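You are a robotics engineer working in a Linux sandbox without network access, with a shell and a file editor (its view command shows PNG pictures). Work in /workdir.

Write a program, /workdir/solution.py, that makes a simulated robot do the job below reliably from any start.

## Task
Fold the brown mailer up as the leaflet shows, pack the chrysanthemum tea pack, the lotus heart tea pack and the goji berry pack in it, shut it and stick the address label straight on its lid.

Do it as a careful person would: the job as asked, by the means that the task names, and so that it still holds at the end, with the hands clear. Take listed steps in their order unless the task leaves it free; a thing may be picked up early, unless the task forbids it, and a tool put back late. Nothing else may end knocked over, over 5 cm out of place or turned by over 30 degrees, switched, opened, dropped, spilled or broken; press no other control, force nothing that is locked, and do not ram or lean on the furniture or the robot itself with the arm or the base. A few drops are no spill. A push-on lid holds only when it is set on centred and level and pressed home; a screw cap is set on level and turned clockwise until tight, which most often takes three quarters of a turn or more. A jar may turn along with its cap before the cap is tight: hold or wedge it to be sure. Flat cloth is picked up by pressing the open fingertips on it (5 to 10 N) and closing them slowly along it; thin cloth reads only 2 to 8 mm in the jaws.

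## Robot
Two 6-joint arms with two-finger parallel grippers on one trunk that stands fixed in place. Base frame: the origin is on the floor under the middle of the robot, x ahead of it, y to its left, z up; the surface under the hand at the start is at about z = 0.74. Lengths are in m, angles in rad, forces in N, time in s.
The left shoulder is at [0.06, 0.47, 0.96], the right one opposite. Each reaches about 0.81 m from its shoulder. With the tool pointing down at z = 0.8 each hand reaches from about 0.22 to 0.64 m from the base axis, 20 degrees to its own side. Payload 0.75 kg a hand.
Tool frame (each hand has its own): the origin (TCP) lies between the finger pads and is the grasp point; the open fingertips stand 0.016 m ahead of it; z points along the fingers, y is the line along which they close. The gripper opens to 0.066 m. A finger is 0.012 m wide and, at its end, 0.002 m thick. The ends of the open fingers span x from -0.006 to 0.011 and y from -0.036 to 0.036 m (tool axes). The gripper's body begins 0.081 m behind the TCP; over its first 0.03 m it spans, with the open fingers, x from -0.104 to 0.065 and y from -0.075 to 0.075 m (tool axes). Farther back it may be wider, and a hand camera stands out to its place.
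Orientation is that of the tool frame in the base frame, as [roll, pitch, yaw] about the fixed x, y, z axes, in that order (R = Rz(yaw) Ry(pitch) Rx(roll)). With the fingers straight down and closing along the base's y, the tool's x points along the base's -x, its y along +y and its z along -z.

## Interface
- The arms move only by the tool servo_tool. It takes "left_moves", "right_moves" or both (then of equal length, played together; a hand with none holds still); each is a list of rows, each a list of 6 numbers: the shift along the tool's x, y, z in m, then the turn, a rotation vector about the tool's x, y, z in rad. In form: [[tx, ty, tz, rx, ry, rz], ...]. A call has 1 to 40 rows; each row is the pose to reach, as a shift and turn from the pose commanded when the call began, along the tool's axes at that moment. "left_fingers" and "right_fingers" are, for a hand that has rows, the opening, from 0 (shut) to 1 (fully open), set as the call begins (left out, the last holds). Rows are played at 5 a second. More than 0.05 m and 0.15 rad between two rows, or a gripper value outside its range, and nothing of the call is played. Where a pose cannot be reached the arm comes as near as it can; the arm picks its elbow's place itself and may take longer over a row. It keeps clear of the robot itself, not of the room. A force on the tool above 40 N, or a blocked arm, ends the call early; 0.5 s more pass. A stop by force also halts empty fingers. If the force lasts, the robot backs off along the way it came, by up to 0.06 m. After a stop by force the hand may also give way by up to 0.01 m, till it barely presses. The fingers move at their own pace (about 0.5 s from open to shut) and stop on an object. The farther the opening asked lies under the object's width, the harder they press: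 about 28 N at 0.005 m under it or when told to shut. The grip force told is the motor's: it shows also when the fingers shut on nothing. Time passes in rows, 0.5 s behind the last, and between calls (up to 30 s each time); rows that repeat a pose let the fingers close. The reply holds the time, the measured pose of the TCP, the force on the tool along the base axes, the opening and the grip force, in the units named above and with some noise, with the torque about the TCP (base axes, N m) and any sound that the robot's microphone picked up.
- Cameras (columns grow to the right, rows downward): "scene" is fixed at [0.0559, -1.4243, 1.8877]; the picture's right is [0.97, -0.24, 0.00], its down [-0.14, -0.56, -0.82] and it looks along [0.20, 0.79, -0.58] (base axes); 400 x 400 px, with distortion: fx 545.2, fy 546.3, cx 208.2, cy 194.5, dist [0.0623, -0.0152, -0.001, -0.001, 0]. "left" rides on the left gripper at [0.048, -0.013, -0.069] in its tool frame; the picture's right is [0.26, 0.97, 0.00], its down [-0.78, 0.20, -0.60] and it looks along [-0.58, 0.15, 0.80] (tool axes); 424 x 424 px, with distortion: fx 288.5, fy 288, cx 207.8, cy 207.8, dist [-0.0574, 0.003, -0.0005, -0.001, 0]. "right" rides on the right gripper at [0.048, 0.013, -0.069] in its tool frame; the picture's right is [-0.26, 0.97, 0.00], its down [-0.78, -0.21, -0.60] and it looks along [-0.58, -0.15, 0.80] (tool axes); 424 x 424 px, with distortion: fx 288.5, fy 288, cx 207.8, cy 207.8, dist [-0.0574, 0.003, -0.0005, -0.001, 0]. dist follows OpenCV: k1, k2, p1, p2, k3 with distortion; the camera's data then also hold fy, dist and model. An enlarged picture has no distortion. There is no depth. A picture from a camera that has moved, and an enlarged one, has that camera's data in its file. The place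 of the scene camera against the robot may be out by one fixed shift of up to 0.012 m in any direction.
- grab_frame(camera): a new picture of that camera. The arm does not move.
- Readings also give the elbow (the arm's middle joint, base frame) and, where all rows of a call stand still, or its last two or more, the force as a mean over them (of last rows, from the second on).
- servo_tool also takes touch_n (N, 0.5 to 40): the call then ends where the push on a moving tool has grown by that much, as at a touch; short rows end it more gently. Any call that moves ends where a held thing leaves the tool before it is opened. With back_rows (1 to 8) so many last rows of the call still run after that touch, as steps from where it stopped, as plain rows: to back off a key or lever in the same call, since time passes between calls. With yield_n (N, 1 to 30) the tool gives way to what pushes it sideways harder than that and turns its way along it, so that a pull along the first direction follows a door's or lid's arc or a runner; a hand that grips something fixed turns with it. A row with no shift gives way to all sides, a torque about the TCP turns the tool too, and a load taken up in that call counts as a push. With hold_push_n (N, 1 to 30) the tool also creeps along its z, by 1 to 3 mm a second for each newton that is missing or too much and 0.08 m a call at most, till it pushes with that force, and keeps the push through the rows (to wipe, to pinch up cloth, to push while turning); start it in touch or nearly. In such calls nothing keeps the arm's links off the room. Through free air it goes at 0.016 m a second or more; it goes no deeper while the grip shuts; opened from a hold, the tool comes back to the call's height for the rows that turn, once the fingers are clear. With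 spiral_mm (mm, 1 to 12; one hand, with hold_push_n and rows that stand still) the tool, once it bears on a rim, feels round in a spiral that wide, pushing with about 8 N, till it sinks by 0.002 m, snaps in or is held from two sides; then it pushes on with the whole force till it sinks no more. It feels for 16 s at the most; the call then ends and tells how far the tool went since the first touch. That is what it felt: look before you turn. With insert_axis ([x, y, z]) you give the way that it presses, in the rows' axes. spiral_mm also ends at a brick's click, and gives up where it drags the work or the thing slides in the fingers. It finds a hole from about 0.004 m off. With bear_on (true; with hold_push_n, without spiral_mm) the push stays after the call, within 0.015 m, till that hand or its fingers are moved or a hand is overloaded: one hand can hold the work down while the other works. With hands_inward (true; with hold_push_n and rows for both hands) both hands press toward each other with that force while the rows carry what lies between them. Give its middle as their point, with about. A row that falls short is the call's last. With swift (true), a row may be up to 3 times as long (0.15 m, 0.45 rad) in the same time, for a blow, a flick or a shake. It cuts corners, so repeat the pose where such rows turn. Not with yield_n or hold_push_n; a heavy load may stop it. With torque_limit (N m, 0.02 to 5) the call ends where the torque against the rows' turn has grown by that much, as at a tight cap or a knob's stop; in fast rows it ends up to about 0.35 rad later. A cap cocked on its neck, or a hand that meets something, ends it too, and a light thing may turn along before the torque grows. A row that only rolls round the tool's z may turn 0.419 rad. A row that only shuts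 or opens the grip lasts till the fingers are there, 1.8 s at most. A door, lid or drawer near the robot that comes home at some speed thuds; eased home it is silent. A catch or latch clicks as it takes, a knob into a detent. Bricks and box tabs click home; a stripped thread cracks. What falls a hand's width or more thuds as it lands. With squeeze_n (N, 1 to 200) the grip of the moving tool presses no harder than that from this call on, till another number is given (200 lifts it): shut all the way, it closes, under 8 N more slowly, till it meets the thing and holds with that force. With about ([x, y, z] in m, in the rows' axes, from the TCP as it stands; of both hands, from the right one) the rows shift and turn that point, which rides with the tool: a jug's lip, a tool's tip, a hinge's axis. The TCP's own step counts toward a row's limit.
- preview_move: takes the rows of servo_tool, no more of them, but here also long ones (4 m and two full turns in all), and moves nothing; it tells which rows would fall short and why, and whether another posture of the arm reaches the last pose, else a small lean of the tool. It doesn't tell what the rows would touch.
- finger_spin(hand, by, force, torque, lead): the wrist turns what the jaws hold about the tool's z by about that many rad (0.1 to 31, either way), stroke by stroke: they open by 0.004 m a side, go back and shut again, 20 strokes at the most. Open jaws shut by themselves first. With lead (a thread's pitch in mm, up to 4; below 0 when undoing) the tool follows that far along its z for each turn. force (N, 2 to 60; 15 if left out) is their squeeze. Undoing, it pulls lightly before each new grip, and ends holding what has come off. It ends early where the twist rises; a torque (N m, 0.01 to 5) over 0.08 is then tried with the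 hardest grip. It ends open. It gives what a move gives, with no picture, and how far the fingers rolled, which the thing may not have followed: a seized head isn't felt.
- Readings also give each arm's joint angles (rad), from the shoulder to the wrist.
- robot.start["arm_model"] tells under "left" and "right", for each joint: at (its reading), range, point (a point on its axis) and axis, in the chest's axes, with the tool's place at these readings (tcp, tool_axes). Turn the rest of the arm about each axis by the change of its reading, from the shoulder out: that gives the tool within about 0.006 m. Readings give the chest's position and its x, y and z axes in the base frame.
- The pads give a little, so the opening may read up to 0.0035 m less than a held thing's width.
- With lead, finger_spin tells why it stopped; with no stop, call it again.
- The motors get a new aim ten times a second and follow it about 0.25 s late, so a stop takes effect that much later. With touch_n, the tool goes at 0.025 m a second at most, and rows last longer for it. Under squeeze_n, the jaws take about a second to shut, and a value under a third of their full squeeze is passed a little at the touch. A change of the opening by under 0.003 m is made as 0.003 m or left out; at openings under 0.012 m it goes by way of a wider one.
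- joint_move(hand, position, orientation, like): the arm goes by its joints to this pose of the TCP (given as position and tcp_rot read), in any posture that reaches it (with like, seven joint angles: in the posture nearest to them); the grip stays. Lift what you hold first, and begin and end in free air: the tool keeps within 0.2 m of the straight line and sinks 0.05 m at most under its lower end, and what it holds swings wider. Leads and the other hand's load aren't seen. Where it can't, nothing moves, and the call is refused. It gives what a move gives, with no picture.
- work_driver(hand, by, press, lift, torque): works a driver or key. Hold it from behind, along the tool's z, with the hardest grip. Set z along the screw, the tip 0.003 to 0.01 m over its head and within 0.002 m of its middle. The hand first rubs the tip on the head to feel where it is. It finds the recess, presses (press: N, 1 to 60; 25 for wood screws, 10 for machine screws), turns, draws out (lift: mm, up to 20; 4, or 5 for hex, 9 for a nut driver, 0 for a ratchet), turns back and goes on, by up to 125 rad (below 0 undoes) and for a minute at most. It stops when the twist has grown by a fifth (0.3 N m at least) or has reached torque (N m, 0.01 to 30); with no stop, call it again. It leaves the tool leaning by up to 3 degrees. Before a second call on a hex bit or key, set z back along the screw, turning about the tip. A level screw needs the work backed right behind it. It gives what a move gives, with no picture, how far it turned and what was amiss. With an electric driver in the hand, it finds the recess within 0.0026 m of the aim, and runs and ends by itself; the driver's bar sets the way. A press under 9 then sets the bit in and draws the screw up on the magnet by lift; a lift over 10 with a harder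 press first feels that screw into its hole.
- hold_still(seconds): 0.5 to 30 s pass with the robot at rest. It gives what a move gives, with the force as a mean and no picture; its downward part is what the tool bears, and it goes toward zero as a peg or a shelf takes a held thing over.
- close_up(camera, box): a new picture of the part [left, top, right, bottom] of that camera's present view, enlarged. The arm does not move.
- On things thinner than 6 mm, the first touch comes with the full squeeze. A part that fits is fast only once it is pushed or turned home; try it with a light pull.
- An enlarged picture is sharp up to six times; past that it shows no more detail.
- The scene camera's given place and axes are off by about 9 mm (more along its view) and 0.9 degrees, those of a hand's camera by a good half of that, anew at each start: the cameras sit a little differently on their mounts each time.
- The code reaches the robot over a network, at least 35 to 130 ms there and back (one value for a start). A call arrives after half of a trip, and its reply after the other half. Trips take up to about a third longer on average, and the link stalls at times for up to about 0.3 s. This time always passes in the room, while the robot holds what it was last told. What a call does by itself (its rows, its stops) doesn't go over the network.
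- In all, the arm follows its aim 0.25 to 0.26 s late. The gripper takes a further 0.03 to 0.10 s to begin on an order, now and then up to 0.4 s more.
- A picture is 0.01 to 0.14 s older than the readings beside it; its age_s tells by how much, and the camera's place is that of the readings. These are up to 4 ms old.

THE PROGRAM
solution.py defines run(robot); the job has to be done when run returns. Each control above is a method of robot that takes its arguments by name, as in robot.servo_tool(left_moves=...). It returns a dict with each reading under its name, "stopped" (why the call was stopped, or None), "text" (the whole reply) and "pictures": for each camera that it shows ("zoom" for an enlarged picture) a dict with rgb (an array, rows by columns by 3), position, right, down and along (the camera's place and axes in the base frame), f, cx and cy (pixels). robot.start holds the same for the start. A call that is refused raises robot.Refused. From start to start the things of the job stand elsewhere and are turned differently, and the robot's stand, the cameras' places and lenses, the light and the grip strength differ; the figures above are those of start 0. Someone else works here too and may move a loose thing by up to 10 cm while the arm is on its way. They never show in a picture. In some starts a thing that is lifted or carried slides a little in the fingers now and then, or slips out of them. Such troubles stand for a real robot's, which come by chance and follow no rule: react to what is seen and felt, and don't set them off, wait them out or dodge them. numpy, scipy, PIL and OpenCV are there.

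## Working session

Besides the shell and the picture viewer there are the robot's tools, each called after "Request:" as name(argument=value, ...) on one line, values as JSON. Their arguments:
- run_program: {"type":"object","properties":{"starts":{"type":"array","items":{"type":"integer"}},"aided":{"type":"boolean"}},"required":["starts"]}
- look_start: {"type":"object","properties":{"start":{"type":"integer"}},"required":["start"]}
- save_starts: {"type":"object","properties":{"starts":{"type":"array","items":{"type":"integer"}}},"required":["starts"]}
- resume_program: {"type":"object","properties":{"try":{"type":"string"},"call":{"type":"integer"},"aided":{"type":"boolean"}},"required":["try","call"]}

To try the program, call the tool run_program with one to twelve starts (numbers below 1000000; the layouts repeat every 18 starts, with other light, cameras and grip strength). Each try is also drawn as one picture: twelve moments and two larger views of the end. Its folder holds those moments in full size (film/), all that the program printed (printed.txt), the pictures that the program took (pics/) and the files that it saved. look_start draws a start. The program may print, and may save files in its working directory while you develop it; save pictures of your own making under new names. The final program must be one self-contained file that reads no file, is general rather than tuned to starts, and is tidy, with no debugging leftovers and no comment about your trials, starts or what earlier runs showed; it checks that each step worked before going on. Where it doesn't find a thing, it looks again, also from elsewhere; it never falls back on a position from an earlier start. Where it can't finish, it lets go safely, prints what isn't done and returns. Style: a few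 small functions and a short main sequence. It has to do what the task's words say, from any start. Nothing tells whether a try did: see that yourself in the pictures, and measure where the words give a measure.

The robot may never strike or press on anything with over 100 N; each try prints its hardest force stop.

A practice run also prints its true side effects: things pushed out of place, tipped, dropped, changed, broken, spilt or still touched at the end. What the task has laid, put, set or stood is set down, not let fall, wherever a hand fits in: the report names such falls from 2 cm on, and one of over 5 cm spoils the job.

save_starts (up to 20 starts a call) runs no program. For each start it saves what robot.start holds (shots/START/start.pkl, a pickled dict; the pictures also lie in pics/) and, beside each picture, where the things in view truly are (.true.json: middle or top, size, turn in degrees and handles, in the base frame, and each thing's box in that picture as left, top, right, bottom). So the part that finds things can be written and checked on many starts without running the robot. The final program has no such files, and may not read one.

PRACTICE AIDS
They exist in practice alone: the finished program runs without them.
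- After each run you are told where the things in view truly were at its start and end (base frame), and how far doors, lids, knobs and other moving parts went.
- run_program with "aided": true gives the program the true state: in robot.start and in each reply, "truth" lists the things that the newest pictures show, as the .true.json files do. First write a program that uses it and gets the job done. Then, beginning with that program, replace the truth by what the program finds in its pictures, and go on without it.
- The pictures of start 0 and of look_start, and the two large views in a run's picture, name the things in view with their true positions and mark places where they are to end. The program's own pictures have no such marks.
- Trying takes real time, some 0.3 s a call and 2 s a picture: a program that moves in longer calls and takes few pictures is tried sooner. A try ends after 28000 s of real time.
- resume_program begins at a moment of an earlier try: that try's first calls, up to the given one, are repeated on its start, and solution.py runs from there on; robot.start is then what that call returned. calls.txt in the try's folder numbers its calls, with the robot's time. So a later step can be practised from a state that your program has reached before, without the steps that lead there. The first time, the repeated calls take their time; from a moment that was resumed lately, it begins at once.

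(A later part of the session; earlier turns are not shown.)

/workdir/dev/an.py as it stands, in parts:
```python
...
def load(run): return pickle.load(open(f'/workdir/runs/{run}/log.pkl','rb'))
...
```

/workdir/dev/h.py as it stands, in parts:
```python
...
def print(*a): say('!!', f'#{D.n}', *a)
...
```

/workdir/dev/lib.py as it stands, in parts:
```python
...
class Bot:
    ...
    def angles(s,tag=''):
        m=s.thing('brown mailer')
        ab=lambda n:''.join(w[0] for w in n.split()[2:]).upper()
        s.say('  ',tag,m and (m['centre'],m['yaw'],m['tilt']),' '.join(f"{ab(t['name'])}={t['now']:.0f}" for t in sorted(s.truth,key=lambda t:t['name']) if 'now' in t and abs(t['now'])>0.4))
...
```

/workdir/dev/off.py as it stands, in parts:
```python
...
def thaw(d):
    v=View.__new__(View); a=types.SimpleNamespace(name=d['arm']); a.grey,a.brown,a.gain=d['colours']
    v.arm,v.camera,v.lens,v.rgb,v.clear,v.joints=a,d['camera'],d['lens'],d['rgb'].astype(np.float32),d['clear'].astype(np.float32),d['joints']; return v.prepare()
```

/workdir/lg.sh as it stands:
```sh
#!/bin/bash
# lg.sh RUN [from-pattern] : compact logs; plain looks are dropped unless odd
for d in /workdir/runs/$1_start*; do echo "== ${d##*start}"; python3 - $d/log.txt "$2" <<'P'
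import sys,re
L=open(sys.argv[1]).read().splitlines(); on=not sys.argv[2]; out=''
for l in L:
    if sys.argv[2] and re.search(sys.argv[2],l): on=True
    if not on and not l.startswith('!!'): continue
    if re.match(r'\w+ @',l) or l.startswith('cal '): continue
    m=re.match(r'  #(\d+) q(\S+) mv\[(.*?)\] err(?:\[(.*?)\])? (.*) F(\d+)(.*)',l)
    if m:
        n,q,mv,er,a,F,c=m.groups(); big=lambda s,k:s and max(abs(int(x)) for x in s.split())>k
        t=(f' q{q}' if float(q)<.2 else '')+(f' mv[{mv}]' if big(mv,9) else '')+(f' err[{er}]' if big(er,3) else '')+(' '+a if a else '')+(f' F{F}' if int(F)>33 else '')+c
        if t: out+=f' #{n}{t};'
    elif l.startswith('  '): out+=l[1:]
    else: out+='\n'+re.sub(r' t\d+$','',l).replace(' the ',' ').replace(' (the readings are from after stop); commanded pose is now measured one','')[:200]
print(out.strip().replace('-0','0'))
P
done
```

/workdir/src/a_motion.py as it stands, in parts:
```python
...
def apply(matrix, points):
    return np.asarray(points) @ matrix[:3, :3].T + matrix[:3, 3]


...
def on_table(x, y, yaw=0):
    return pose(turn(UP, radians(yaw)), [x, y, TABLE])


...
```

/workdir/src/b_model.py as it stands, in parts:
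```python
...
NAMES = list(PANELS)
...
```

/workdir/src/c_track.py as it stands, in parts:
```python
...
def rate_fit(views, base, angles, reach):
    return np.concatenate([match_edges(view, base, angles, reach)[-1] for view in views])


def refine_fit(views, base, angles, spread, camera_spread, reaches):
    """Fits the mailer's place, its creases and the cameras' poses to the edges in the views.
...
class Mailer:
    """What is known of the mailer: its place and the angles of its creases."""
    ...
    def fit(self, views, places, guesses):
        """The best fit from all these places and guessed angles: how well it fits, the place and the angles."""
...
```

```bash
cd /workdir; awk '$1>=122 && $1<=134' runs/075_start109/trace.txt | cut -c1-150; echo; awk '$1>=385 && $1<=430' runs/075_start117/trace.txt | cut -c1-150; ./lg.sh 075 | grep -v '^\.\(fold\|set\|lift\|roll\|press\|pack\|slide\|draw\|shut\|stick\)[^;]*;\?$' | cut -c1-330 | head -90
```

```text
122 lift_front<lift r[-38 -24 30] F[-5 -4 3] w2 box[18 4 2] tilt1 front=96
124 lift_front<lift r[-61 -25 30] F[3 6 1] w2 box[2 1 1] tilt2 front=82
125 touch_down<lift_front l[31 21 17] F[-4 5 2] w0 box[2 1 1] tilt2
126 touch_down<lift_front l[31 20 6] F[-2 4 8] w0 box[2 1 1] tilt2
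127 bear<touch_down l[32 19 6] F[-1 2 12] w0 box[2 1 1] tilt2
128 bear<touch_down l[32 19 6] F[ 0 1 16] w0 box[2 1 1] tilt2
129 grip<lift_front r[-62 -24 31] F[1 2 0] w66 box[2 1 1] front=53 stopped in row 1 (left hand): the force on the tool passed its limit at 40 N (the r
132 back_off<achieve l[32 19 6] F[-2 2 4] w10 box[1 1 1]
133 back_off<achieve l[27 52 43] F[ 4 -4 -4] w10 box[1 3 2]
134 rise<back_off l[ 27 54 136] F[ 0 0 -4] w10 box[1 3 2]

385 lift_side<lift r[ -6 -171 166] F[ 4 5 -1] w66 box[-1 2 2] RT=1 RI=1
386 park<look r[-103 -168 202] F[ 1 1 -3] w66 box[-1 1 2]
387 views<look r[ 0 -250 158] F[-3 -5 0] w66 box[-1 1 2]
389 park<views r[-103 -168 198] F[1 7 0] w66 box[-1 1 2]
391 wait<fold_side l[-58 39 35] F[1 1 9] w2 box[1 -0 1]
392 wrap_side<roll r[ -5 -218 149] F[0 0 2] w20 box[1 -0 1]
393 wrap_side<roll r[ -4 -219 76] F[0 2 2] w20 box[1 -0 1] RO=47
394 wrap_side<roll r[ -3 -137 111] F[-2 -8 0] w20 box[1 -0 1] RO=79 RT=3
395 wrap_side<roll r[ -3 -136 111] F[-3 -6 0] w20 box[1 -0 1]
396 grip<wrap_side r[ -4 -135 111] F[0 0 2] w66 box[1 -0 1] RO=88
397 wrap_side<roll r[ -4 -84 72] F[ -3 -11 2] w66 box[1 -0 1] RO=90 RT=70 RBE=94 RI=13
398 wrap_side<roll r[ -3 -76 54] F[-3 -9 2] w56 box[1 -0 1] RT=96 RI=10
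399 wrap_side<roll r[ -4 -79 33] F[2 3 4] w52 box[1 -0 1] RO=89 RT=98 RBE=92 RI=33
400 wrap_side<roll r[ -4 -82 25] F[-3 -8 -1] w39 box[1 -1 -0] RO=90 RI=45 stopped in row 3 (right hand): the held thing left the tool; the commanded p
402 wrap_side r[ -6 -85 18] F[ 2 5 -1] w39 box[1 -1 -0] RI=52
403 latch_side<roll r[ -8 -92 19] F[-1 2 1] w23 box[-0 -3 -1] tilt1 RT=89 RI=75
404 latch_side<roll r[ -7 -95 20] F[ 2 6 -3] w16 box[1 -2 -0] tilt1 RT=74 RI=97
405 latch_side<roll r[ -5 -97 22] F[ 1 -1 -6] w8 box[2 -1 -0] tilt2 RT=70 RI=110
406 latch_side<roll r[ -6 -97 18] F[-2 0 12] w8 box[1 -1 -0]
407 latch_side<roll r[ -6 -96 18] F[ 0 -1 19] w8 box[1 -1 -0] RT=75 RI=105
408 latch_side<roll r[ -6 -96 15] F[-5 -9 22] w8 box[1 -1 -0] RT=80 RI=101 click, click
409 latch_side<roll r[ -8 -100 5] F[-3 -8 1] w26 box[1 -1 -0] stopped in row 2 (right hand): the force on the tool passed its limit at 40 N (the readi
412 back_off<achieve l[-58 38 35] F[0 0 1] w12 box[1 -1 -0]
413 back_off<achieve l[-60 66 83] F[ 4 -3 -4] w12 box[1 -1 -0]
414 rise<back_off l[-59 65 135] F[ 0 0 -3] w12 box[1 -1 -0]
415 back_off<achieve r[ -8 -102 3] F[ 0 -1 8] w35 box[2 3 -0]
416 back_off<achieve r[ -19 -105 46] F[ 0 1 -3] w36 box[1 -0 -0]
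417 rise<back_off r[ -22 -104 133] F[-1 -4 -2] w36 box[1 -0 -0]
418 park<look r[-105 -167 200] F[3 6 1] w66 box[1 -0 -0]
419 views<look r[ -2 -249 159] F[-3 -4 -1] w66 box[1 -0 -0]
421 park<views r[-106 -168 201] F[2 7 0] w66 box[1 -0 -0]
424 fly_in<seat_side r[-27 -95 109] F[-4 -8 -1] w0 box[1 -0 1]
425 touch_down<seat_side r[-12 -94 78] F[-3 -8 1] w0 box[1 -0 1]
426 touch_down<seat_side r[-12 -94 67] F[-1 -1 9] w0 box[1 -0 1] RT=87 RI=92
427 bear<touch_down r[-12 -94 67] F[-1 0 16] w0 box[1 -0 1]
428 bear<touch_down r[-12 -95 66] F[-2 -6 21] w0 box[1 -0 1] RT=91 RI=88
429 bear<touch_down r[-12 -95 67] F[-2 -6 22] w0 box[1 -0 1] tilt1
430 bear<touch_down r[-12 -95 67] F[ 0 -4 25] w0 box[1 -0 1] tilt1
== 108
packs [-1 3 -1] [0 0 -1] [0 -1 -1] label [0 -2 -1]
.lift lid @44 prise held #82 back=1/1; prise held #98 back=42/42;
.roll left side in @262 #274 back=90/88; #293 LFE=81/90 LO=88;
.shut lid @567 #584 mv[-14 0 3] lid=79 tuck=89; sight q0.23 0.1 #595 tuck=88/98; #612 mv[-16 1 1] lid=78 tuck=89; sight q0.22 0.5 #624 tuck=89/98; #645 mv[-35 6 3] lid=79 tuck=89 cpu54;
!! #647 Stopped: could not shut lid. Not done: shut lid, stick label on.
end t 1141.9 calls 647
== 109
packs [1 2 -179] [1 2 179] [2 1 179] label [-3 -2 -1]
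.lift lid @44 #62 mv[12 5 -5]; prise held #99 back=0/0; prise held #112 back=39/40;
!! #131 lift front wall: stopped in row 1 (left hand): force on tool passed its limit at 40 N #142 front=51/52 back=39/40;
.fold back wall @171 #215 back=85 lid=-1; #263 back=95 lid=-1;
.roll left side in @336 #348 back=89/88; #367 LFE=82/90 LO=88;
.pack chrysanthemum pack @524 #526 err[0 4 0]; inbox {'chry': -31} true chry[4 -28 0]z11
.pack lotus heart pack @553 #555 err[0 4 0]; inbox {'chry': -54, 'lotu': 52} true chry[6 -52 2]z11 lotu[6 54 177]z11
.pack goji berry pack @589 #591 err[0 4 0]; inbox {'chry': -55, 'lotu': 54, 'goji': 1} true chry[6 -54 2]z11 lotu[6 57 175]z11 goji[7 2 180]z11
.shut lid @646 #666 lid=85 tuck=87; sight q0.11 0.5 #696 lid=90 tuck=85;
end t 1233.4 calls 762
== 110
packs [-4 -4 179] [-2 -4 180] [-2 -4 179] label [-5 -3 -1]
.lift lid @44 prise held #82 back=1/1; prise held #95 back=42/42;
.roll left side in @262 #274 back=90/88; #294 LFE=81/90 LO=88;
end t 1071.7 calls 647
== 111
packs [1 0 -1] [2 -2 -1] [2 -3 0] label [-4 -1 -2]
.lift lid @44 prise held #82 back=1/1; prise held #95 back=41/42;
.roll left side in @260 #272 back=89/88; #292 LFE=81/90 LO=88;
end t 1052.4 calls 638
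== 114
packs [1 1 0] [2 -1 180] [2 0 0] label [0 0 0]
.lift lid @44 prise held #82 back=1/1; prise held #97 back=42/42;
.roll left side in @267 #279 back=89/87; #300 LFE=82/90 LO=88;
.roll right side in @375 #387 back=90/88; #412 RFE=82/90 RO=87;
.fold right wing @453 #473 err[1 6 0] RW=76; #485 err[1 5 0] RW=82; #497 err[0 6 0] RW=81;
!! #501 Stopped: could not fold right wing. Not done: fold mailer, pack teas, shut lid, stick label on.
end t 858.8 calls 501
== 117
packs [-4 2 180] [-4 0 180] [-2 0 -179] label [-4 0 0]
.lift lid @44 prise held #82 back=10/11; prise held #98 back=45/44;
.roll left side in @284 #296 back=89/86; #317 LO=88;
!! #411 roll right side in: stopped in row 2 (right hand): force on tool passed its limit at 40 N #422 RO=88;
end t 1159.8 calls 690
== 118
packs [-3 -3 179] [-2 -4 179] [-2 -4 179] label [-2 -1 -2]
.lift lid @44 prise held #87 back=1/1; prise held #102 back=43/42;
.roll left side in @267 #279 back=89/88; #298 LFE=81/90 LO=88;
.roll right side in @370 #382 back=90/88; #403 RO=88;
end t 1137.0 calls 654
== 119
packs [-1 -2 0] [-2 -4 0] [-3 -3 0] label [2 0 1]
.lift lid @44 prise held #84 back=0/0; prise held #99 back=41/42;
.roll left side in @272 #284 back=89/88; #305 LFE=81/90 LO=88;
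.shut lid @567 #586 lid=85 tuck=87; sight q0.22 -1.0 #616 lid=89 tuck=86;
end t 1149.9 calls 674
== 122
packs [3 -3 -179] [3 -1 -179] [2 -2 -180] label [2 -1 0]
.lift lid @44 prise held #81 back=0/0; prise held #94 back=42/42;
.roll left side in @245 #257 back=89/88; #277 LFE=82/90 LO=88;
.pack chrysanthemum pack @436 #438 err[0 4 0]; inbox {'chry': -33} true chry[5 -29 0]z11
.pack lotus heart pack @465 #467 err[0 4 0]; inbox {'chry': -55, 'lotu': 51} true chry[9 -52 6]z11 lotu[4 55 -3]z11
.shut lid @559 #577 mv[-17 0 -4] lid=47 tuck=59/60; sight q0.19 -1.0 sight q0.20 0.7 #622 lid=90 tuck=86;
end t 1118.3 calls 693
== 123
packs [2 3 0] [1 2 0] [2 2 -1] label [-2 -1 0]
.lift lid @44 prise held #84 back=1/0; prise held #99 back=42/41;
.roll left side in @263 #275 back=89/87; #296 LO=88;
.shut lid @563 #580 mv[-11 -2 5] lid=80 tuck=90 RW=90/102; sight q0.22 -1.1 #593 tuck=89/98; #612 lid=85 tuck=87; sight q0.23 -2.9 #643 lid=90 tuck=85;
end t 1234.3 calls 701
== 124
packs [3 1 -179] [2 2 -179] [1 1 180] label [1 -1 0]
.lift lid @44 prise held #83 back=1/1; prise held #96 back=42/42;
.roll left side in @262 #274 back=89/87; #294 LFE=82/90 LO=88;
.shut lid @568 #586 mv[-13 1 2] lid=80 tuck=88; sight q0.22 -1.8 #597 tuck=88/98; #616 lid=90 tuck=85;
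end t 1154.4 calls 677
== 125
packs [0 4 179] [-1 4 180] [-1 3 179] label [-1 -2 0]
.lift lid @44 prise held #84 back=1/1; prise held #97 back=42/42;
.roll left side in @261 #273 back=89/88; #293 LFE=82/90 LO=88;
end t 1048.9 calls 634
```

```bash
cd /workdir; grep -n '^13[01]\b' runs/075_start109/calls.txt | cut -c1-600; sed -n 129,133p runs/075_start109/calls.txt | cut -c1-300; for d in runs/07[45]*; do echo "== ${d##*/} $(sed -n '/^.shut the lid/,/^stick/p' $d/log.txt | grep -o ' lid=[0-9]*' | tr '\n' ' ')"; awk '/tuck_in<close|bear<tuck_in|rise<close/' $d/trace.txt | grep -v ' 18[0-9]\] F' | sed 's/tuck_in<close/T/; s/bear<tuck_in/ B/; s/rise<close/ R/; s/ w66//; s/^[0-9]* //' | tr '\n' ';' | cut -c1-520; echo; done
```

```text
130:130 203.8 s joint_move
131:131 204.6 s joint_move
129 203.0 s servo_tool
130 203.8 s joint_move
131 204.6 s joint_move
132 205.6 s servo_tool
133 206.9 s servo_tool
== 074_start10  lid=90 
T l[-58 -2 71] F[1 0 4] box[-1 1 2] RW=91 lid=87 LW=89 tuck=92; B l[-62 1 65] F[0 1 7] box[-1 1 2] lid=91 tuck=88; B l[-62 1 64] F[ 1 0 12] box[-1 1 2]; R l[-63 -1 128] F[ 0 0 -4] box[-2 2 2];

== 074_start18  lid=90 
T l[-59 -2 70] F[ 3 -1 4] box[-17 5 7] lid=89 tuck=90; B l[-60 -1 67] F[ 3 -4 9] box[-17 5 7] lid=91 tuck=88; B l[-60 -1 67] F[ 5 -4 18] box[-17 5 7]; R l[-63 0 127] F[ 0 0 -3] box[-19 7 7];

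== 074_start19  lid=84  lid=84  lid=90 
T l[-59 -1 73] F[ 2 -1 4] box[-8 0 3] lid=86 tuck=94; B l[-62 1 66] F[ 3 -3 6] box[-8 0 3] lid=91 tuck=88; B l[-62 1 65] F[ 2 -2 15] box[-8 0 3]; R l[-66 1 125] F[-1 0 -4] box[-11 2 3];T l[-64 -2 69] F[ 1 -1 2] box[-2 -1 -0]; B l[-64 0 66] F[ 2 -1 9] box[-2 -1 -0]; B l[-64 0 65] F[ 0 -2 11] box[-2 -1 -0]; B l[-64 0 65] F[ 2 -3 15] box[-2 -1 -0]; R l[-65 0 125] F[-1 1 -4] box[-3 0 -0];

== 074_start22  lid=90 
T l[-57 0 72] F[2 0 5] box[-7 -1 4] lid=86 tuck=94; B l[-60 1 65] F[ 2 -1 6] box[-7 -1 4] lid=91 tuck=88; B l[-60 2 64] F[ 2 2 12] box[-7 -1 4]; R l[-61 0 127] F[ 0 -1 -3] box[-8 0 4];

== 074_start23  lid=90 
T l[-57 -1 73] F[ 3 -2 5] box[-7 1 3] lid=85 tuck=94; B l[-60 1 65] F[ 3 -2 10] box[-7 1 3] lid=91 tuck=88; B l[-60 1 65] F[ 3 -2 12] box[-7 1 3]; R l[-64 0 128] F[-1 1 -4] box[-8 2 3];

== 074_start24  lid=90 
T l[-57 -3 73] F[2 0 6] box[-6 1 3] lid=85 tuck=94; B l[-61 0 66] F[ 1 -2 4] box[-6 1 3] lid=90 tuck=89; B l[-62 1 65] F[ 3 -4 9] box[-6 1 3]; B l[-62 1 65] F[ 4 -4 13] box[-6 1 3]; R l[-62 0 127] F[-1 0 -4] box[-7 3 3];

== 074_start25  lid=90 
T l[-60 1 70] F[ 2 -2 4] box[-12 -1 5] lid=89 tuck=90; B l[-61 2 67] F[ 0 6 11] box[-12 -1 5] lid=91 tuck=88; B l[-61 2 67] F[ 1 4 15] box[-12 -1 5]; R l[-63 0 127] F[ 1 0 -3] box[-14 -1 5];

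== 074_start26  lid=90 
T l[-59 -1 72] F[ 3 -2 4] box[-4 -1 2] lid=87 tuck=93; B l[-62 0 65] F[1 0 6] box[-4 -1 2] lid=91 tuck=88; B l[-62 0 65] F[ 3 -4 14] box[-4 -1 2]; R l[-63 0 126] F[ 0 1 -3] box[-5 1 2];

== 074_start27  lid=90 
T l[-60 -2 71] F[3 0 5] box[-4 0 2] lid=87 tuck=92; B l[-64 0 66] F[ 3 -2 8] box[-4 0 2] lid=91 tuck=88; B l[-64 1 65] F[ 1 -1 10] box[-4 0 2]; B l[-64 1 65] F[ 2 0 17] box[-4 0 2]; R l[-65 0 126] F[ 0 0 -3] box[-5 1 2];

== 074_start30  lid=90 
T l[-59 -3 75] F[ 2 -2 5] box[-5 -0 2] lid=85 tuck=94; B l[-62 -1 66] F[ 1 -1 4] box[-5 -0 2] lid=91 tuck=88; B l[-62 0 65] F[ 2 -2 9] box[-5 -0 2]; B l[-62 0 65] F[ 4 -6 14] box[-5 -0 2]; R l[-63 0 129] F[ 0 1 -5] box[-6 2 2];

== 074_start31  lid=90 
T l[-59 0 71] F[ 3 -2 4] box[-4 2 2] lid=87 tuck=93; B l[-62 2 65] F[ 1 -1 7] box[-4 2 2] lid=91 tuck=88; B l[-62 2 65] F[ 1 2 14] box[-4 2 2]; R l[-64 1 127] F[ 0 1 -3] box[-5 3 2];

== 074_start34  lid=86  lid=90 
T l[-59 -1 69] F[2 0 4] box[-8 1 3] lid=89 tuck=90; B l[-61 0 66] F[ 3 -2 8] box[-8 1 3] lid=91 tuck=88; B l[-61 0 66] F[ 6 -3 13] box[-8 1 3]; R l[-65 -1 126] F[ 0 1 -3] box[-11 3 3];T l[-64 0 67] F[ 1 -2 2] box[-2 1 -0]; B l[-64 0 66] F[ 2 -1 15] box[-2 1 -0]; R l[-65 0 127] F[ 1 1 -3] box[-2 2 -0];

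== 075_start108  lid=79  lid=78  lid=79 
T l[-50 -1 80] F[ 1 8 15] box[-6 2 3] lid=80 tuck=98; R l[-63 0 125] F[ 0 1 -3] box[-15 2 3];T l[-50 -3 80] F[ 6 5 16] box[-4 3 2]; R l[-65 0 125] F[ 0 1 -4] box[-17 3 1];T l[-51 -6 88] F[ 5 5 26] box[-19 6 7] tilt10; B l[-54 -9 89] F[ 4 0 12] box[-22 3 7] tilt10; B l[-54 -9 88] F[ 4 -1 15] box[-22 3 7] tilt10; R l[-64 1 127] F[ 0 1 -4] box[-37 6 3];

== 075_start109  lid=85  lid=90 
T l[-57 -3 77] F[ 2 -2 4] box[-6 -1 2] RW=90 lid=83 tuck=96; B l[-61 1 67] F[ 2 -1 4] box[-6 -1 2] lid=91 tuck=89; B l[-62 1 66] F[ 3 -2 11] box[-6 -1 2]; B l[-62 1 65] F[ 0 -1 13] box[-6 -1 2]; R l[-63 0 130] F[-1 0 -3] box[-6 -1 2];T l[-19 -2 191] F[ 6 -7 1] box[-2 -0 0];T l[-60 -4 76] F[ 2 -3 3] box[-2 -0 0]; B l[-61 0 66] F[ 2 -2 3] box[-2 -0 0]; B l[-61 0 65] F[ 2 -4 13] box[-2 -0 0]; R l[-63 -2 132] F[ 0 0 -3] box[-2 -0 0];

== 075_start110  lid=90 
T l[-59 1 70] F[ 3 -1 4] box[-13 1 8] lid=86 tuck=93; B l[-61 2 64] F[ 2 -2 6] box[-13 1 8] lid=91 tuck=88; B l[-61 2 64] F[ 1 0 12] box[-13 1 8]; B l[-61 2 64] F[ 1 0 14] box[-13 1 8]; R l[-65 0 127] F[ 1 1 -3] box[-15 3 8];

== 075_start111  lid=90 
T l[-60 0 71] F[ 2 -2 4] box[-7 1 3] lid=87 tuck=93; B l[-62 1 65] F[2 0 7] box[-7 1 3] lid=91 tuck=88; B l[-62 1 64] F[ 3 -3 13] box[-7 1 3]; R l[-64 -1 126] F[ 0 1 -3] box[-7 1 3];

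== 075_start114 

== 075_start117  lid=91 
T l[-61 -2 71] F[3 0 6] box[-14 3 7] lid=87 tuck=93; B l[-64 0 65] F[ 2 -2 5] box[-14 3 7] lid=91 tuck=88; B l[-64 0 65] F[ 5 -2 12] box[-14 3 7]; B l[-64 1 65] F[ 0 -1 12] box[-14 3 7]; R l[-64 -1 127] F[ 0 0 -3] box[-16 4 7];

== 075_start118  lid=90 
T l[-59 0 72] F[ 2 -1 4] box[-9 -1 4] lid=86 tuck=94; B l[-62 1 65] F[2 0 7] box[-9 -1 4] lid=91 tuck=88; B l[-62 2 65] F[ 4 -2 13] box[-9 -1 4]; R l[-65 0 125] F[ 0 -1 -3] box[-12 1 4];

== 075_start119  lid=85  lid=89 
T l[-62 -1 70] F[ 2 -2 3] box[-8 1 3] LW=90 lid=87 tuck=93; B l[-64 1 64] F[ 2 -4 6] box[-8 1 3] lid=91 tuck=88; B l[-64 1 64] F[ 0 1 12] box[-8 1 3]; R l[-65 -1 126] F[ 0 1 -4] box[-8 1 3];T l[-64 -1 67] F[0 0 1] box[-1 1 -1]; B l[-65 1 64] F[ 2 -2 8] box[-1 1 -1]; B l[-65 1 63] F[-1 2 14] box[-1 1 -1]; R l[-65 -1 126] F[ 0 0 -4] box[-1 2 -1];

== 075_start122  lid=47  lid=90 
T l[-17 -1 192] F[ 5 -8 1] box[-1 1 -1];T l[-49 -4 86] F[ 4 3 12] box[-2 0 0] lid=74 RW=132 tuck=61; B l[-49 -4 85] F[ 3 3 15] box[-2 0 0] RW=135; R l[-60 -1 132] F[ 0 0 -3] box[-18 -0 -5] lid=48 RW=92;T l[-18 0 193] F[ 4 -8 0] box[-1 1 0];T l[-56 -4 78] F[ 2 -1 3] box[-1 1 0] lid=81 tuck=97; B l[-61 -1 67] F[1 0 4] box[-1 1 0] lid=90 tuck=90; B l[-61 0 65] F[ 3 -4 9] box[-1 1 0]; B l[-61 0 64] F[ 3 -3 14] box[-1 1 0]; R l[-61 -2 132] F[ 0 1 -3] box[-2 1 0];

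== 075_start123  lid=80  lid=85  lid=90 
T l[-55 0 77] F[ 3 5 14] box[-10 -1 5] RW=99 lid=80 tuck=98; R l[-63 -1 125] F[ 0 0 -3] box[-12 0 5];T l[-61 -2 70] F[2 0 4] box[1 -1 0] lid=87 tuck=93; B l[-63 1 64] F[ 3 -3 5] box[1 -1 0] lid=91 tuck=88; B l[-63 1 63] F[ 3 -3 17] box[1 -1 0]; R l[-66 0 127] F[ 0 1 -3] box[-0 1 0];T l[-64 0 68] F[ 0 -1 2] box[-1 -1 0]; B l[-65 1 63] F[0 0 8] box[-1 -1 0]; B l[-65 2 63] F[-1 1 12] box[-1 -1 0]; R l[-66 -1 127] F[ 0 -1 -2] box[-1 0 0];

== 075_start124  lid=80  lid=90 
T l[-50 0 79] F[ 5 5 18] box[-4 2 2] lid=80 tuck=98; B l[-50 0 79] F[ 6 5 14] box[-4 2 2]; R l[-64 1 127] F[ 0 0 -4] box[-14 2 2];T l[-60 -1 69] F[ 2 -1 4] box[-1 1 -0] lid=90 tuck=90; B l[-61 0 66] F[1 0 9] box[-1 1 -0]; B l[-61 0 66] F[ 4 -2 15] box[-1 1 -0]; R l[-64 0 127] F[ 0 1 -3] box[-3 3 -0];

== 075_start125  lid=91 
T l[-58 -2 71] F[ 4 -1 5] box[-20 2 9] lid=86 tuck=93; B l[-60 -1 65] F[ 4 -4 8] box[-20 2 9] lid=91 tuck=88; B l[-60 -1 65] F[ 5 -4 15] box[-20 2 9]; R l[-64 0 124] F[ 0 1 -4] box[-22 5 9];
```

```bash
cd /workdir; for s in 122 123; do echo == $s; sed -n '/^shut/,/^stick/p' runs/075_start$s/log.txt | cut -c1-100; awk '$1>=533 && $1<=580' runs/075_start$s/trace.txt | grep -v 'park\|views' | cut -c1-130; done; for d in runs/07[45]*; do echo -n "${d##*/} $(grep -m1 -o 'sight.*' $d/log.txt) "; grep -m1 'wait<tuck_in\|wait<push_lid' $d/trace.txt | cut -d' ' -f3-; done
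```

```text
== 122
shut @530 t869
  #533 q0.24 mv[1 -2 -0] err[1 0 0]  F9
.fold the tuck flap @534 t875
  sight q0.06 0.0
  #546 q0.25 mv[-1 -2 -0] err[0 -1 0]  F22
  #558 q0.26 mv[1 1 -1] err[1 -1 1] tuck=55/55 F26
.shut the lid @559 t917
  #577 q0.29 mv[-17 -0 -4] err[1 0 1] lid=47 tuck=59/60 F25
  sight q0.19 -1.0
  #589 q0.26 mv[-1 2 1] err[-0 -1 -0]  F24
  sight q0.20 -0.7
  #602 q0.26 mv[1 3 1] err[1 -1 -0]  F25
  #622 q0.30 mv[-1 0 0] err[1 -1 0] lid=90 tuck=86 F25
stick_label @623 t1035
535 fly_in<hold_down r[ 3 -128 109] F[-2 -3 2] w0 box[-1 -0 -0]
536 hold_down<hold r[ 8 -93 83] F[-3 -2 2] w0 box[-1 -0 -0]
539 hold_down<hold r[ 9 -92 83] F[-2 -3 2] w0 box[-1 -0 -0]
540 touch_down<hold_down r[ 9 -92 83] F[-3 -2 2] w0 box[-1 -0 -0]
541 touch_down<hold_down r[ 8 -93 70] F[ 2 -1 5] w0 box[-1 -0 -0]
542 bear<touch_down r[ 8 -93 70] F[ 3 3 13] w0 box[-1 -1 -0]
543 bear<touch_down r[ 8 -93 70] F[ 3 2 20] w0 box[-1 -1 -0] RT=94 RI=86
544 bear<touch_down r[ 8 -94 69] F[ 2 2 22] w0 box[-1 -1 -0]
547 fold_tuck<fold l[ 57 130 231] F[-5 1 1] w36 box[-0 1 -0]
548 fold_tuck<fold l[ 59 63 232] F[-4 4 2] w36 box[-0 1 -0]
549 grip<take_card l[ 61 62 232] F[-3 4 1] w2 box[-0 1 -0]
550 fold_tuck<fold l[ 10 60 176] F[-5 5 4] w2 box[1 1 -0] tilt1 tuck=97
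551 wait<fold_tuck r[ 9 -92 69] F[ 2 -1 25] w0 box[1 1 -1] tilt1
552 fold_tuck<fold l[ 15 61 200] F[0 1 0] w2 box[1 1 -1] tuck=70
553 fold_tuck<fold l[ 13 157 201] F[ 4 -2 -4] w36 box[1 1 -1]
559 wait<shut r[ 8 -92 69] F[ 1 2 23] w0 box[-1 1 -1]
560 push_lid<close l[ 92 111 187] F[-8 4 -1] w0 box[-1 1 -1]
561 push_lid<close l[ 82 11 170] F[-10 8 -2] w0 box[-1 1 -1]
562 push_lid<close l[-13 8 131] F[ 7 -7 0] w0 box[-1 1 -1] lid=48 RW=100
563 wait<push_lid r[ 7 -91 69] F[-1 0 24] w0 box[-1 1 -1]
564 push_lid<close l[ 14 1 193] F[ 2 -3 -2] w0 box[-1 1 -1] back=91 lid=26 RW=96
565 tuck_in<close l[-17 -1 192] F[ 5 -8 1] w66 box[-1 1 -1]
566 tuck_in<close l[-49 -4 86] F[ 4 3 12] w66 box[-2 0 0] lid=74 RW=132 tuck=61
567 bear<tuck_in l[-49 -4 85] F[ 3 3 15] w66 box[-2 0 0] RW=135
568 wait<tuck_in l[-49 -4 85] F[ 2 6 15] w66 r[ 7 -92 69] F[ 0 0 23] w0 box[-2 0 0]
569 close<achieve r[ 9 -130 117] F[ 3 3 -3] w0 box[-7 -1 -1] lid=82 RW=108
570 rise<close l[-60 -1 132] F[ 0 0 -3] w66 box[-18 -0 -5] lid=48 RW=92
578 fly_in<hold_down r[ 4 -126 112] F[-3 -2 1] w0 box[-1 -0 -1]
579 hold_down<hold r[ 8 -94 84] F[-3 -4 2] w0 box[-1 1 0]
== 123
shut @535 t940
  #538 q0.27 mv[-1 -1 -0] err[1 -1 -1]  F8
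.fold the tuck flap @539 t946
  sight q0.17 -0.6
  #550 q0.26 mv[0 -0 -0] err[0 -2 -1]  F23
  #562 q0.25 mv[1 0 -1] err[0 1 -0] tuck=56/54 F24
.shut the lid @563 t989
  #580 q0.31 mv[-11 -2 5] err[1 -2 -0] lid=80 tuck=90 RW=90/102 F23
  sight q0.22 -1.1
  #593 q0.29 mv[-0 4 -0] err[-1 1 -0] tuck=89/98 F23
  #612 q0.28 mv[1 -0 0] err[1 -1 0] lid=85 tuck=87 F22
  sight q0.23 -2.9
  #624 q0.27 mv[1 3 -1] err[0 -0 -0]  F24
  #643 q0.31 mv[1 -0 0] err[2 -1 -0] lid=90 tuck=85 F22
stick_label @644 t1157
534 packs_in_box<packs_in_box l[-66 231 119] F[ 1 -4 -1] w66 box[-1 -1 0]
540 fly_in<hold_down r[ 2 -127 111] F[-4 -2 1] w0 box[-1 1 1]
541 hold_down<hold r[ 7 -93 83] F[-4 -3 1] w0 box[-1 1 1]
544 hold_down<hold r[ 9 -91 82] F[-3 -3 1] w0 box[0 1 0]
545 touch_down<hold_down r[ 9 -91 82] F[-3 -3 2] w0 box[0 1 0]
546 touch_down<hold_down r[ 8 -90 72] F[0 0 5] w0 box[0 1 0]
547 bear<touch_down r[ 9 -90 72] F[ 2 2 16] w0 box[0 1 0]
548 bear<touch_down r[ 9 -91 71] F[ 0 3 23] w0 box[0 1 0]
551 fold_tuck<fold l[ 61 130 226] F[-3 1 1] w36 box[-0 1 1]
552 fold_tuck<fold l[ 61 63 227] F[-3 3 2] w36 box[-0 1 1]
553 grip<take_card l[ 61 62 227] F[-4 2 0] w2 box[-0 1 1]
554 fold_tuck<fold l[ 13 61 175] F[-2 5 4] w2 box[1 1 -0] lid=2 tuck=96
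555 wait<fold_tuck r[ 9 -91 71] F[ 0 0 21] w0 box[1 1 -0]
556 fold_tuck<fold l[ 16 62 197] F[-1 -1 1] w2 box[1 1 -0] tuck=67
557 fold_tuck<fold l[ 18 159 196] F[ 3 -2 -3] w36 box[1 1 -0]
563 wait<shut r[ 9 -92 71] F[ 0 1 22] w0 box[-0 -1 0]
564 push_lid<close l[ 90 111 182] F[-6 3 -1] w0 box[-0 -1 0]
565 push_lid<close l[ 79 10 160] F[-8 6 -1] w0 box[-0 -1 0]
566 push_lid<close l[-16 11 123] F[ 6 -4 1] w0 box[-0 -1 0] RW=99 lid=53
567 wait<push_lid r[ 9 -92 71] F[ 0 0 22] w0 box[-0 -1 0]
568 push_lid<close l[ 13 0 189] F[ 0 0 -3] w0 box[-0 -1 0] back=91 RW=95 lid=29
569 tuck_in<close l[-22 0 184] F[ 4 -6 0] w66 box[-0 -1 0]
570 tuck_in<close l[-55 0 77] F[ 3 5 14] w66 box[-10 -1 5] RW=99 lid=80 tuck=98
571 wait<tuck_in r[ 10 -93 72] F[ 1 -2 22] w0 box[-10 -1 5] RW=101
572 close<achieve r[ 11 -132 117] F[ 4 4 -4] w0 box[-10 -1 5]
573 rise<close l[-63 -1 125] F[ 0 0 -3] w66 box[-12 0 5]
074_start10 sight q0.22 -1.9 r[ 11 -94 71] F[ 0 -1 23] w0 box[1 -0 1]
074_start18 sight q0.16 0.0 r[ 9 -92 69] F[ 0 -1 23] w0 box[-1 2 0]
074_start19 sight q0.11 -1.8 r[ 9 -95 68] F[ 0 -1 22] w0 box[-1 1 0]
074_start22 sight q0.18 -0.2 r[ 8 -94 71] F[-1 0 23] w0 box[-0 -1 1]
074_start23 sight q0.14 -0.8 r[ 9 -93 71] F[ 0 0 22] w0 box[1 1 0]
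074_start24 sight q0.17 -1.1 r[ 12 -93 69] F[ 0 0 24] w0 box[-0 1 0]
074_start25 sight q0.18 -1.9 r[ 6 -96 70] F[-2 0 22] w0 box[-2 -2 -0]
074_start26 sight q0.19 -0.7 r[ 6 -95 71] F[ 0 0 22] w0 box[-1 -1 1]
074_start27 sight q0.19 -1.2 r[ 6 -93 69] F[-1 0 24] w0 box[-1 1 0]
074_start30 sight q0.19 -0.2 r[ 7 -92 71] F[ 0 1 22] w0 box[-1 -0 0]
074_start31 sight q0.20 1.5 r[ 7 -90 70] F[ 0 -1 22] w0 box[-1 2 1]
074_start34 sight q0.16 -0.8 r[ 6 -92 71] F[-1 0 22] w0 box[-2 0 -0]
075_start108 sight q0.20 0.1 r[ 8 -92 70] F[ 1 1 22] w0 box[-1 1 1]
075_start109 sight q0.14 -0.1 r[ 8 -93 69] F[ 0 0 20] w0 box[-2 -2 -0]
075_start110 sight q0.19 -0.0 r[ 8 -97 69] F[-1 0 22] w0 box[0 -1 1]
075_start111 sight q0.21 0.2 r[ 8 -94 70] F[ 1 0 24] w0 box[-1 0 1]
075_start114  075_start117 sight q0.24 0.2 r[ 3 -92 69] F[-1 -3 22] w0 box[-1 1 1]
075_start118 sight q0.19 -0.7 r[ 7 -96 71] F[ 0 0 21] w0 box[0 -1 0]
075_start119 sight q0.15 1.3 r[ 9 -91 71] F[ 0 0 20] w0 box[-0 -0 -0]
075_start122 sight q0.06 0.0 r[ 7 -91 69] F[-1 0 24] w0 box[-1 1 -1]
075_start123 sight q0.17 -0.6 r[ 9 -92 71] F[ 0 0 22] w0 box[-0 -1 0]
075_start124 sight q0.16 -0.3 r[ 5 -92 71] F[-1 -1 22] w0 box[-0 2 1]
075_start125 sight q0.14 -0.0 r[ 7 -95 70] F[ 0 -2 22] w0 box[-1 0 1]
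```

```bash
cd /workdir; cat > /tmp/t.py <<'E'
import sys; sys.path.insert(0,'/workdir/dev')
from off import *
from multiprocessing import Pool
def one(f):
    d=pickle.load(open(f,'rb'))
    if 'lid' not in d['guesses'] or 'tuck' not in d['guesses']: return None
    views=[thaw(v) for v in d['views']]; place,angles=d['fit']; out=[]
    spread=np.r_[0.01,0.01,0.1,radians([0.3]*len(NAMES[1:]))]
    for lid,tuck in ((79.5,98),(82,96),(85,94),(88,91),(91.5,88)):
        vs=[copy.copy(v) for v in views]; p,a,_=refine_fit(vs,place,{**angles,'lid':lid,'tuck':tuck,'back':90.8,'front':89.4},spread,[0.001]*3+[0.004]*3,[4,3,2,2])
        s=rate_fit(vs,p,a,2); out.append(f'{s.sum():.0f}/{np.count_nonzero(s)}')
    return f[5:],round(angles['lid']),round(angles['back']),out
fs=sorted(glob.glob('runs/07[45]_start*/look_0[5-7]*.pkl'))
with Pool(8) as p:
    for r in p.map(one,fs):
        if r: print(*r[:3],*r[3])
E
OMP_NUM_THREADS=1 python3 /tmp/t.py
```

```text
074_start10/look_0607.pkl 90 91 365/1451 385/1462 421/1494 414/1437 443/1425
074_start18/look_0586.pkl 90 91 344/1464 380/1498 422/1528 414/1496 438/1469
074_start19/look_0659.pkl 84 91 283/1482 304/1499 318/1528 312/1464 363/1460
074_start19/look_0690.pkl 90 91 285/1485 301/1499 318/1529 317/1466 371/1465
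074_start22/look_0627.pkl 90 91 328/1477 376/1518 402/1537 395/1468 434/1488
074_start23/look_0581.pkl 90 91 390/1486 421/1498 454/1526 442/1492 474/1466
074_start24/look_0635.pkl 90 91 355/1494 400/1536 433/1562 431/1490 455/1500
074_start25/look_0604.pkl 90 91 326/1451 363/1489 398/1510 384/1480 431/1488
074_start26/look_0593.pkl 90 91 373/1475 398/1492 430/1527 424/1466 439/1450
074_start27/look_0633.pkl 90 91 348/1467 366/1488 401/1518 389/1449 424/1460
074_start30/look_0601.pkl 90 91 350/1511 374/1524 401/1553 399/1497 419/1496
074_start31/look_0582.pkl 90 91 343/1476 369/1492 399/1518 391/1457 418/1456
074_start34/look_0582.pkl 86 91 280/1454 300/1496 320/1520 316/1462 366/1463
074_start34/look_0611.pkl 90 91 290/1475 310/1493 334/1521 333/1471 382/1459
075_start108/look_0584.pkl 79 92 443/1465 437/1512 340/1497 306/1487 334/1484
075_start108/look_0612.pkl 78 93 428/1479 431/1487 324/1489 286/1465 328/1481
075_start108/look_0645.pkl 79 92 612/2393 572/2403 465/2407 434/2316 470/2357
075_start109/look_0666.pkl 85 91 300/1438 323/1451 348/1481 353/1435 406/1434
075_start109/look_0696.pkl 90 91 320/1468 342/1479 372/1508 367/1457 411/1448
075_start110/look_0584.pkl 90 91 337/1400 380/1437 414/1464 406/1437 438/1421
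075_start111/look_0581.pkl 90 91 353/1474 382/1494 408/1523 404/1453 429/1472
075_start117/look_0626.pkl 91 90 345/1437 386/1482 420/1509 415/1504 447/1456
075_start118/look_0596.pkl 90 91 317/1427 366/1473 402/1497 395/1472 422/1454
075_start119/look_0586.pkl 85 91 371/1498 411/1515 433/1531 434/1473 458/1469
075_start119/look_0616.pkl 89 91 383/1496 409/1512 438/1540 432/1473 452/1463
075_start122/look_0577.pkl 47 92 278/1386 280/1400 279/1445 290/1467 299/1451
075_start122/look_0622.pkl 90 91 334/1472 377/1518 404/1538 407/1505 433/1475
075_start123/look_0580.pkl 80 92 434/1471 445/1493 402/1506 322/1474 341/1485
075_start123/look_0612.pkl 85 92 347/1474 378/1491 404/1513 401/1447 424/1462
075_start123/look_0643.pkl 90 91 345/1463 375/1477 404/1496 403/1447 422/1447
075_start124/look_0586.pkl 80 91 349/1489 352/1497 272/1499 257/1467 288/1474
075_start124/look_0616.pkl 90 91 266/1507 286/1524 310/1548 311/1479 359/1484
075_start125/look_0578.pkl 91 91 294/1567 312/1572 343/1623 347/1557 394/1585
```

```bash
cd /workdir; cat > /tmp/t.py <<'E'
import sys; sys.path.insert(0,'/workdir/dev')
from off import *
from multiprocessing import Pool
import os
def one(f):
    d=pickle.load(open(f,'rb')); name,frame,reach=d['args']
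    if reach!=65 or d['result'] is None: return None
    n=int(f[-8:-4]); L=pickle.load(open(max(g for g in glob.glob(os.path.dirname(f)+'/look_*.pkl') if int(g[-8:-4])<n),'rb'))
    box=Mailer(None,L['fit'][0]); box.angles=L['fit'][1]; box.play=L['play']
    views=[thaw(v) for v in d['views']]
    T=d['truth']; m=T['brown mailer']; tb=on_table(*m['centre'][:2],m['yaw']+90); t=[v for k,v in T.items() if k.startswith(name)][0]
    true=apply(inv(tb),t['centre'])[:2]*1000; out=[apply(inv(box.place),d['result'][:3,3])[:2]*1000-true]; qs=[]
    for vs in (views[:1],views[1:],views):
        q,p,a=box.fit(vs,[box.place],{}); qs.append(q); out.append(apply(inv(p),d['result'][:3,3])[:2]*1000-true)
    return np.r_[np.ravel(out),qs]
fs=sorted(glob.glob('runs/07[45]_start*/find_pack_*.pkl'))
with Pool(8) as p: R=np.array([r for r in p.map(one,fs) if r is not None])
print(len(R)); print('mean',R.mean(0)); print('std',R.std(0)); print('min',R.min(0)); print('max',R.max(0))
E
OMP_NUM_THREADS=1 python3 /tmp/t.py
```

```text
69
mean [-0.61 -1.82 -0.82 -0.09 -0.59 -0.86 -0.7  -0.48  0.34  0.31  0.32]
std [1.35 2.13 0.81 0.74 0.9  0.73 0.89 0.62 0.02 0.01 0.01]
min [-4.   -6.2  -2.57 -1.96 -2.24 -2.32 -2.27 -2.08  0.3   0.28  0.3 ]
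max [2.01 3.74 1.04 1.81 2.82 0.97 2.75 1.31 0.37 0.34 0.35]
```

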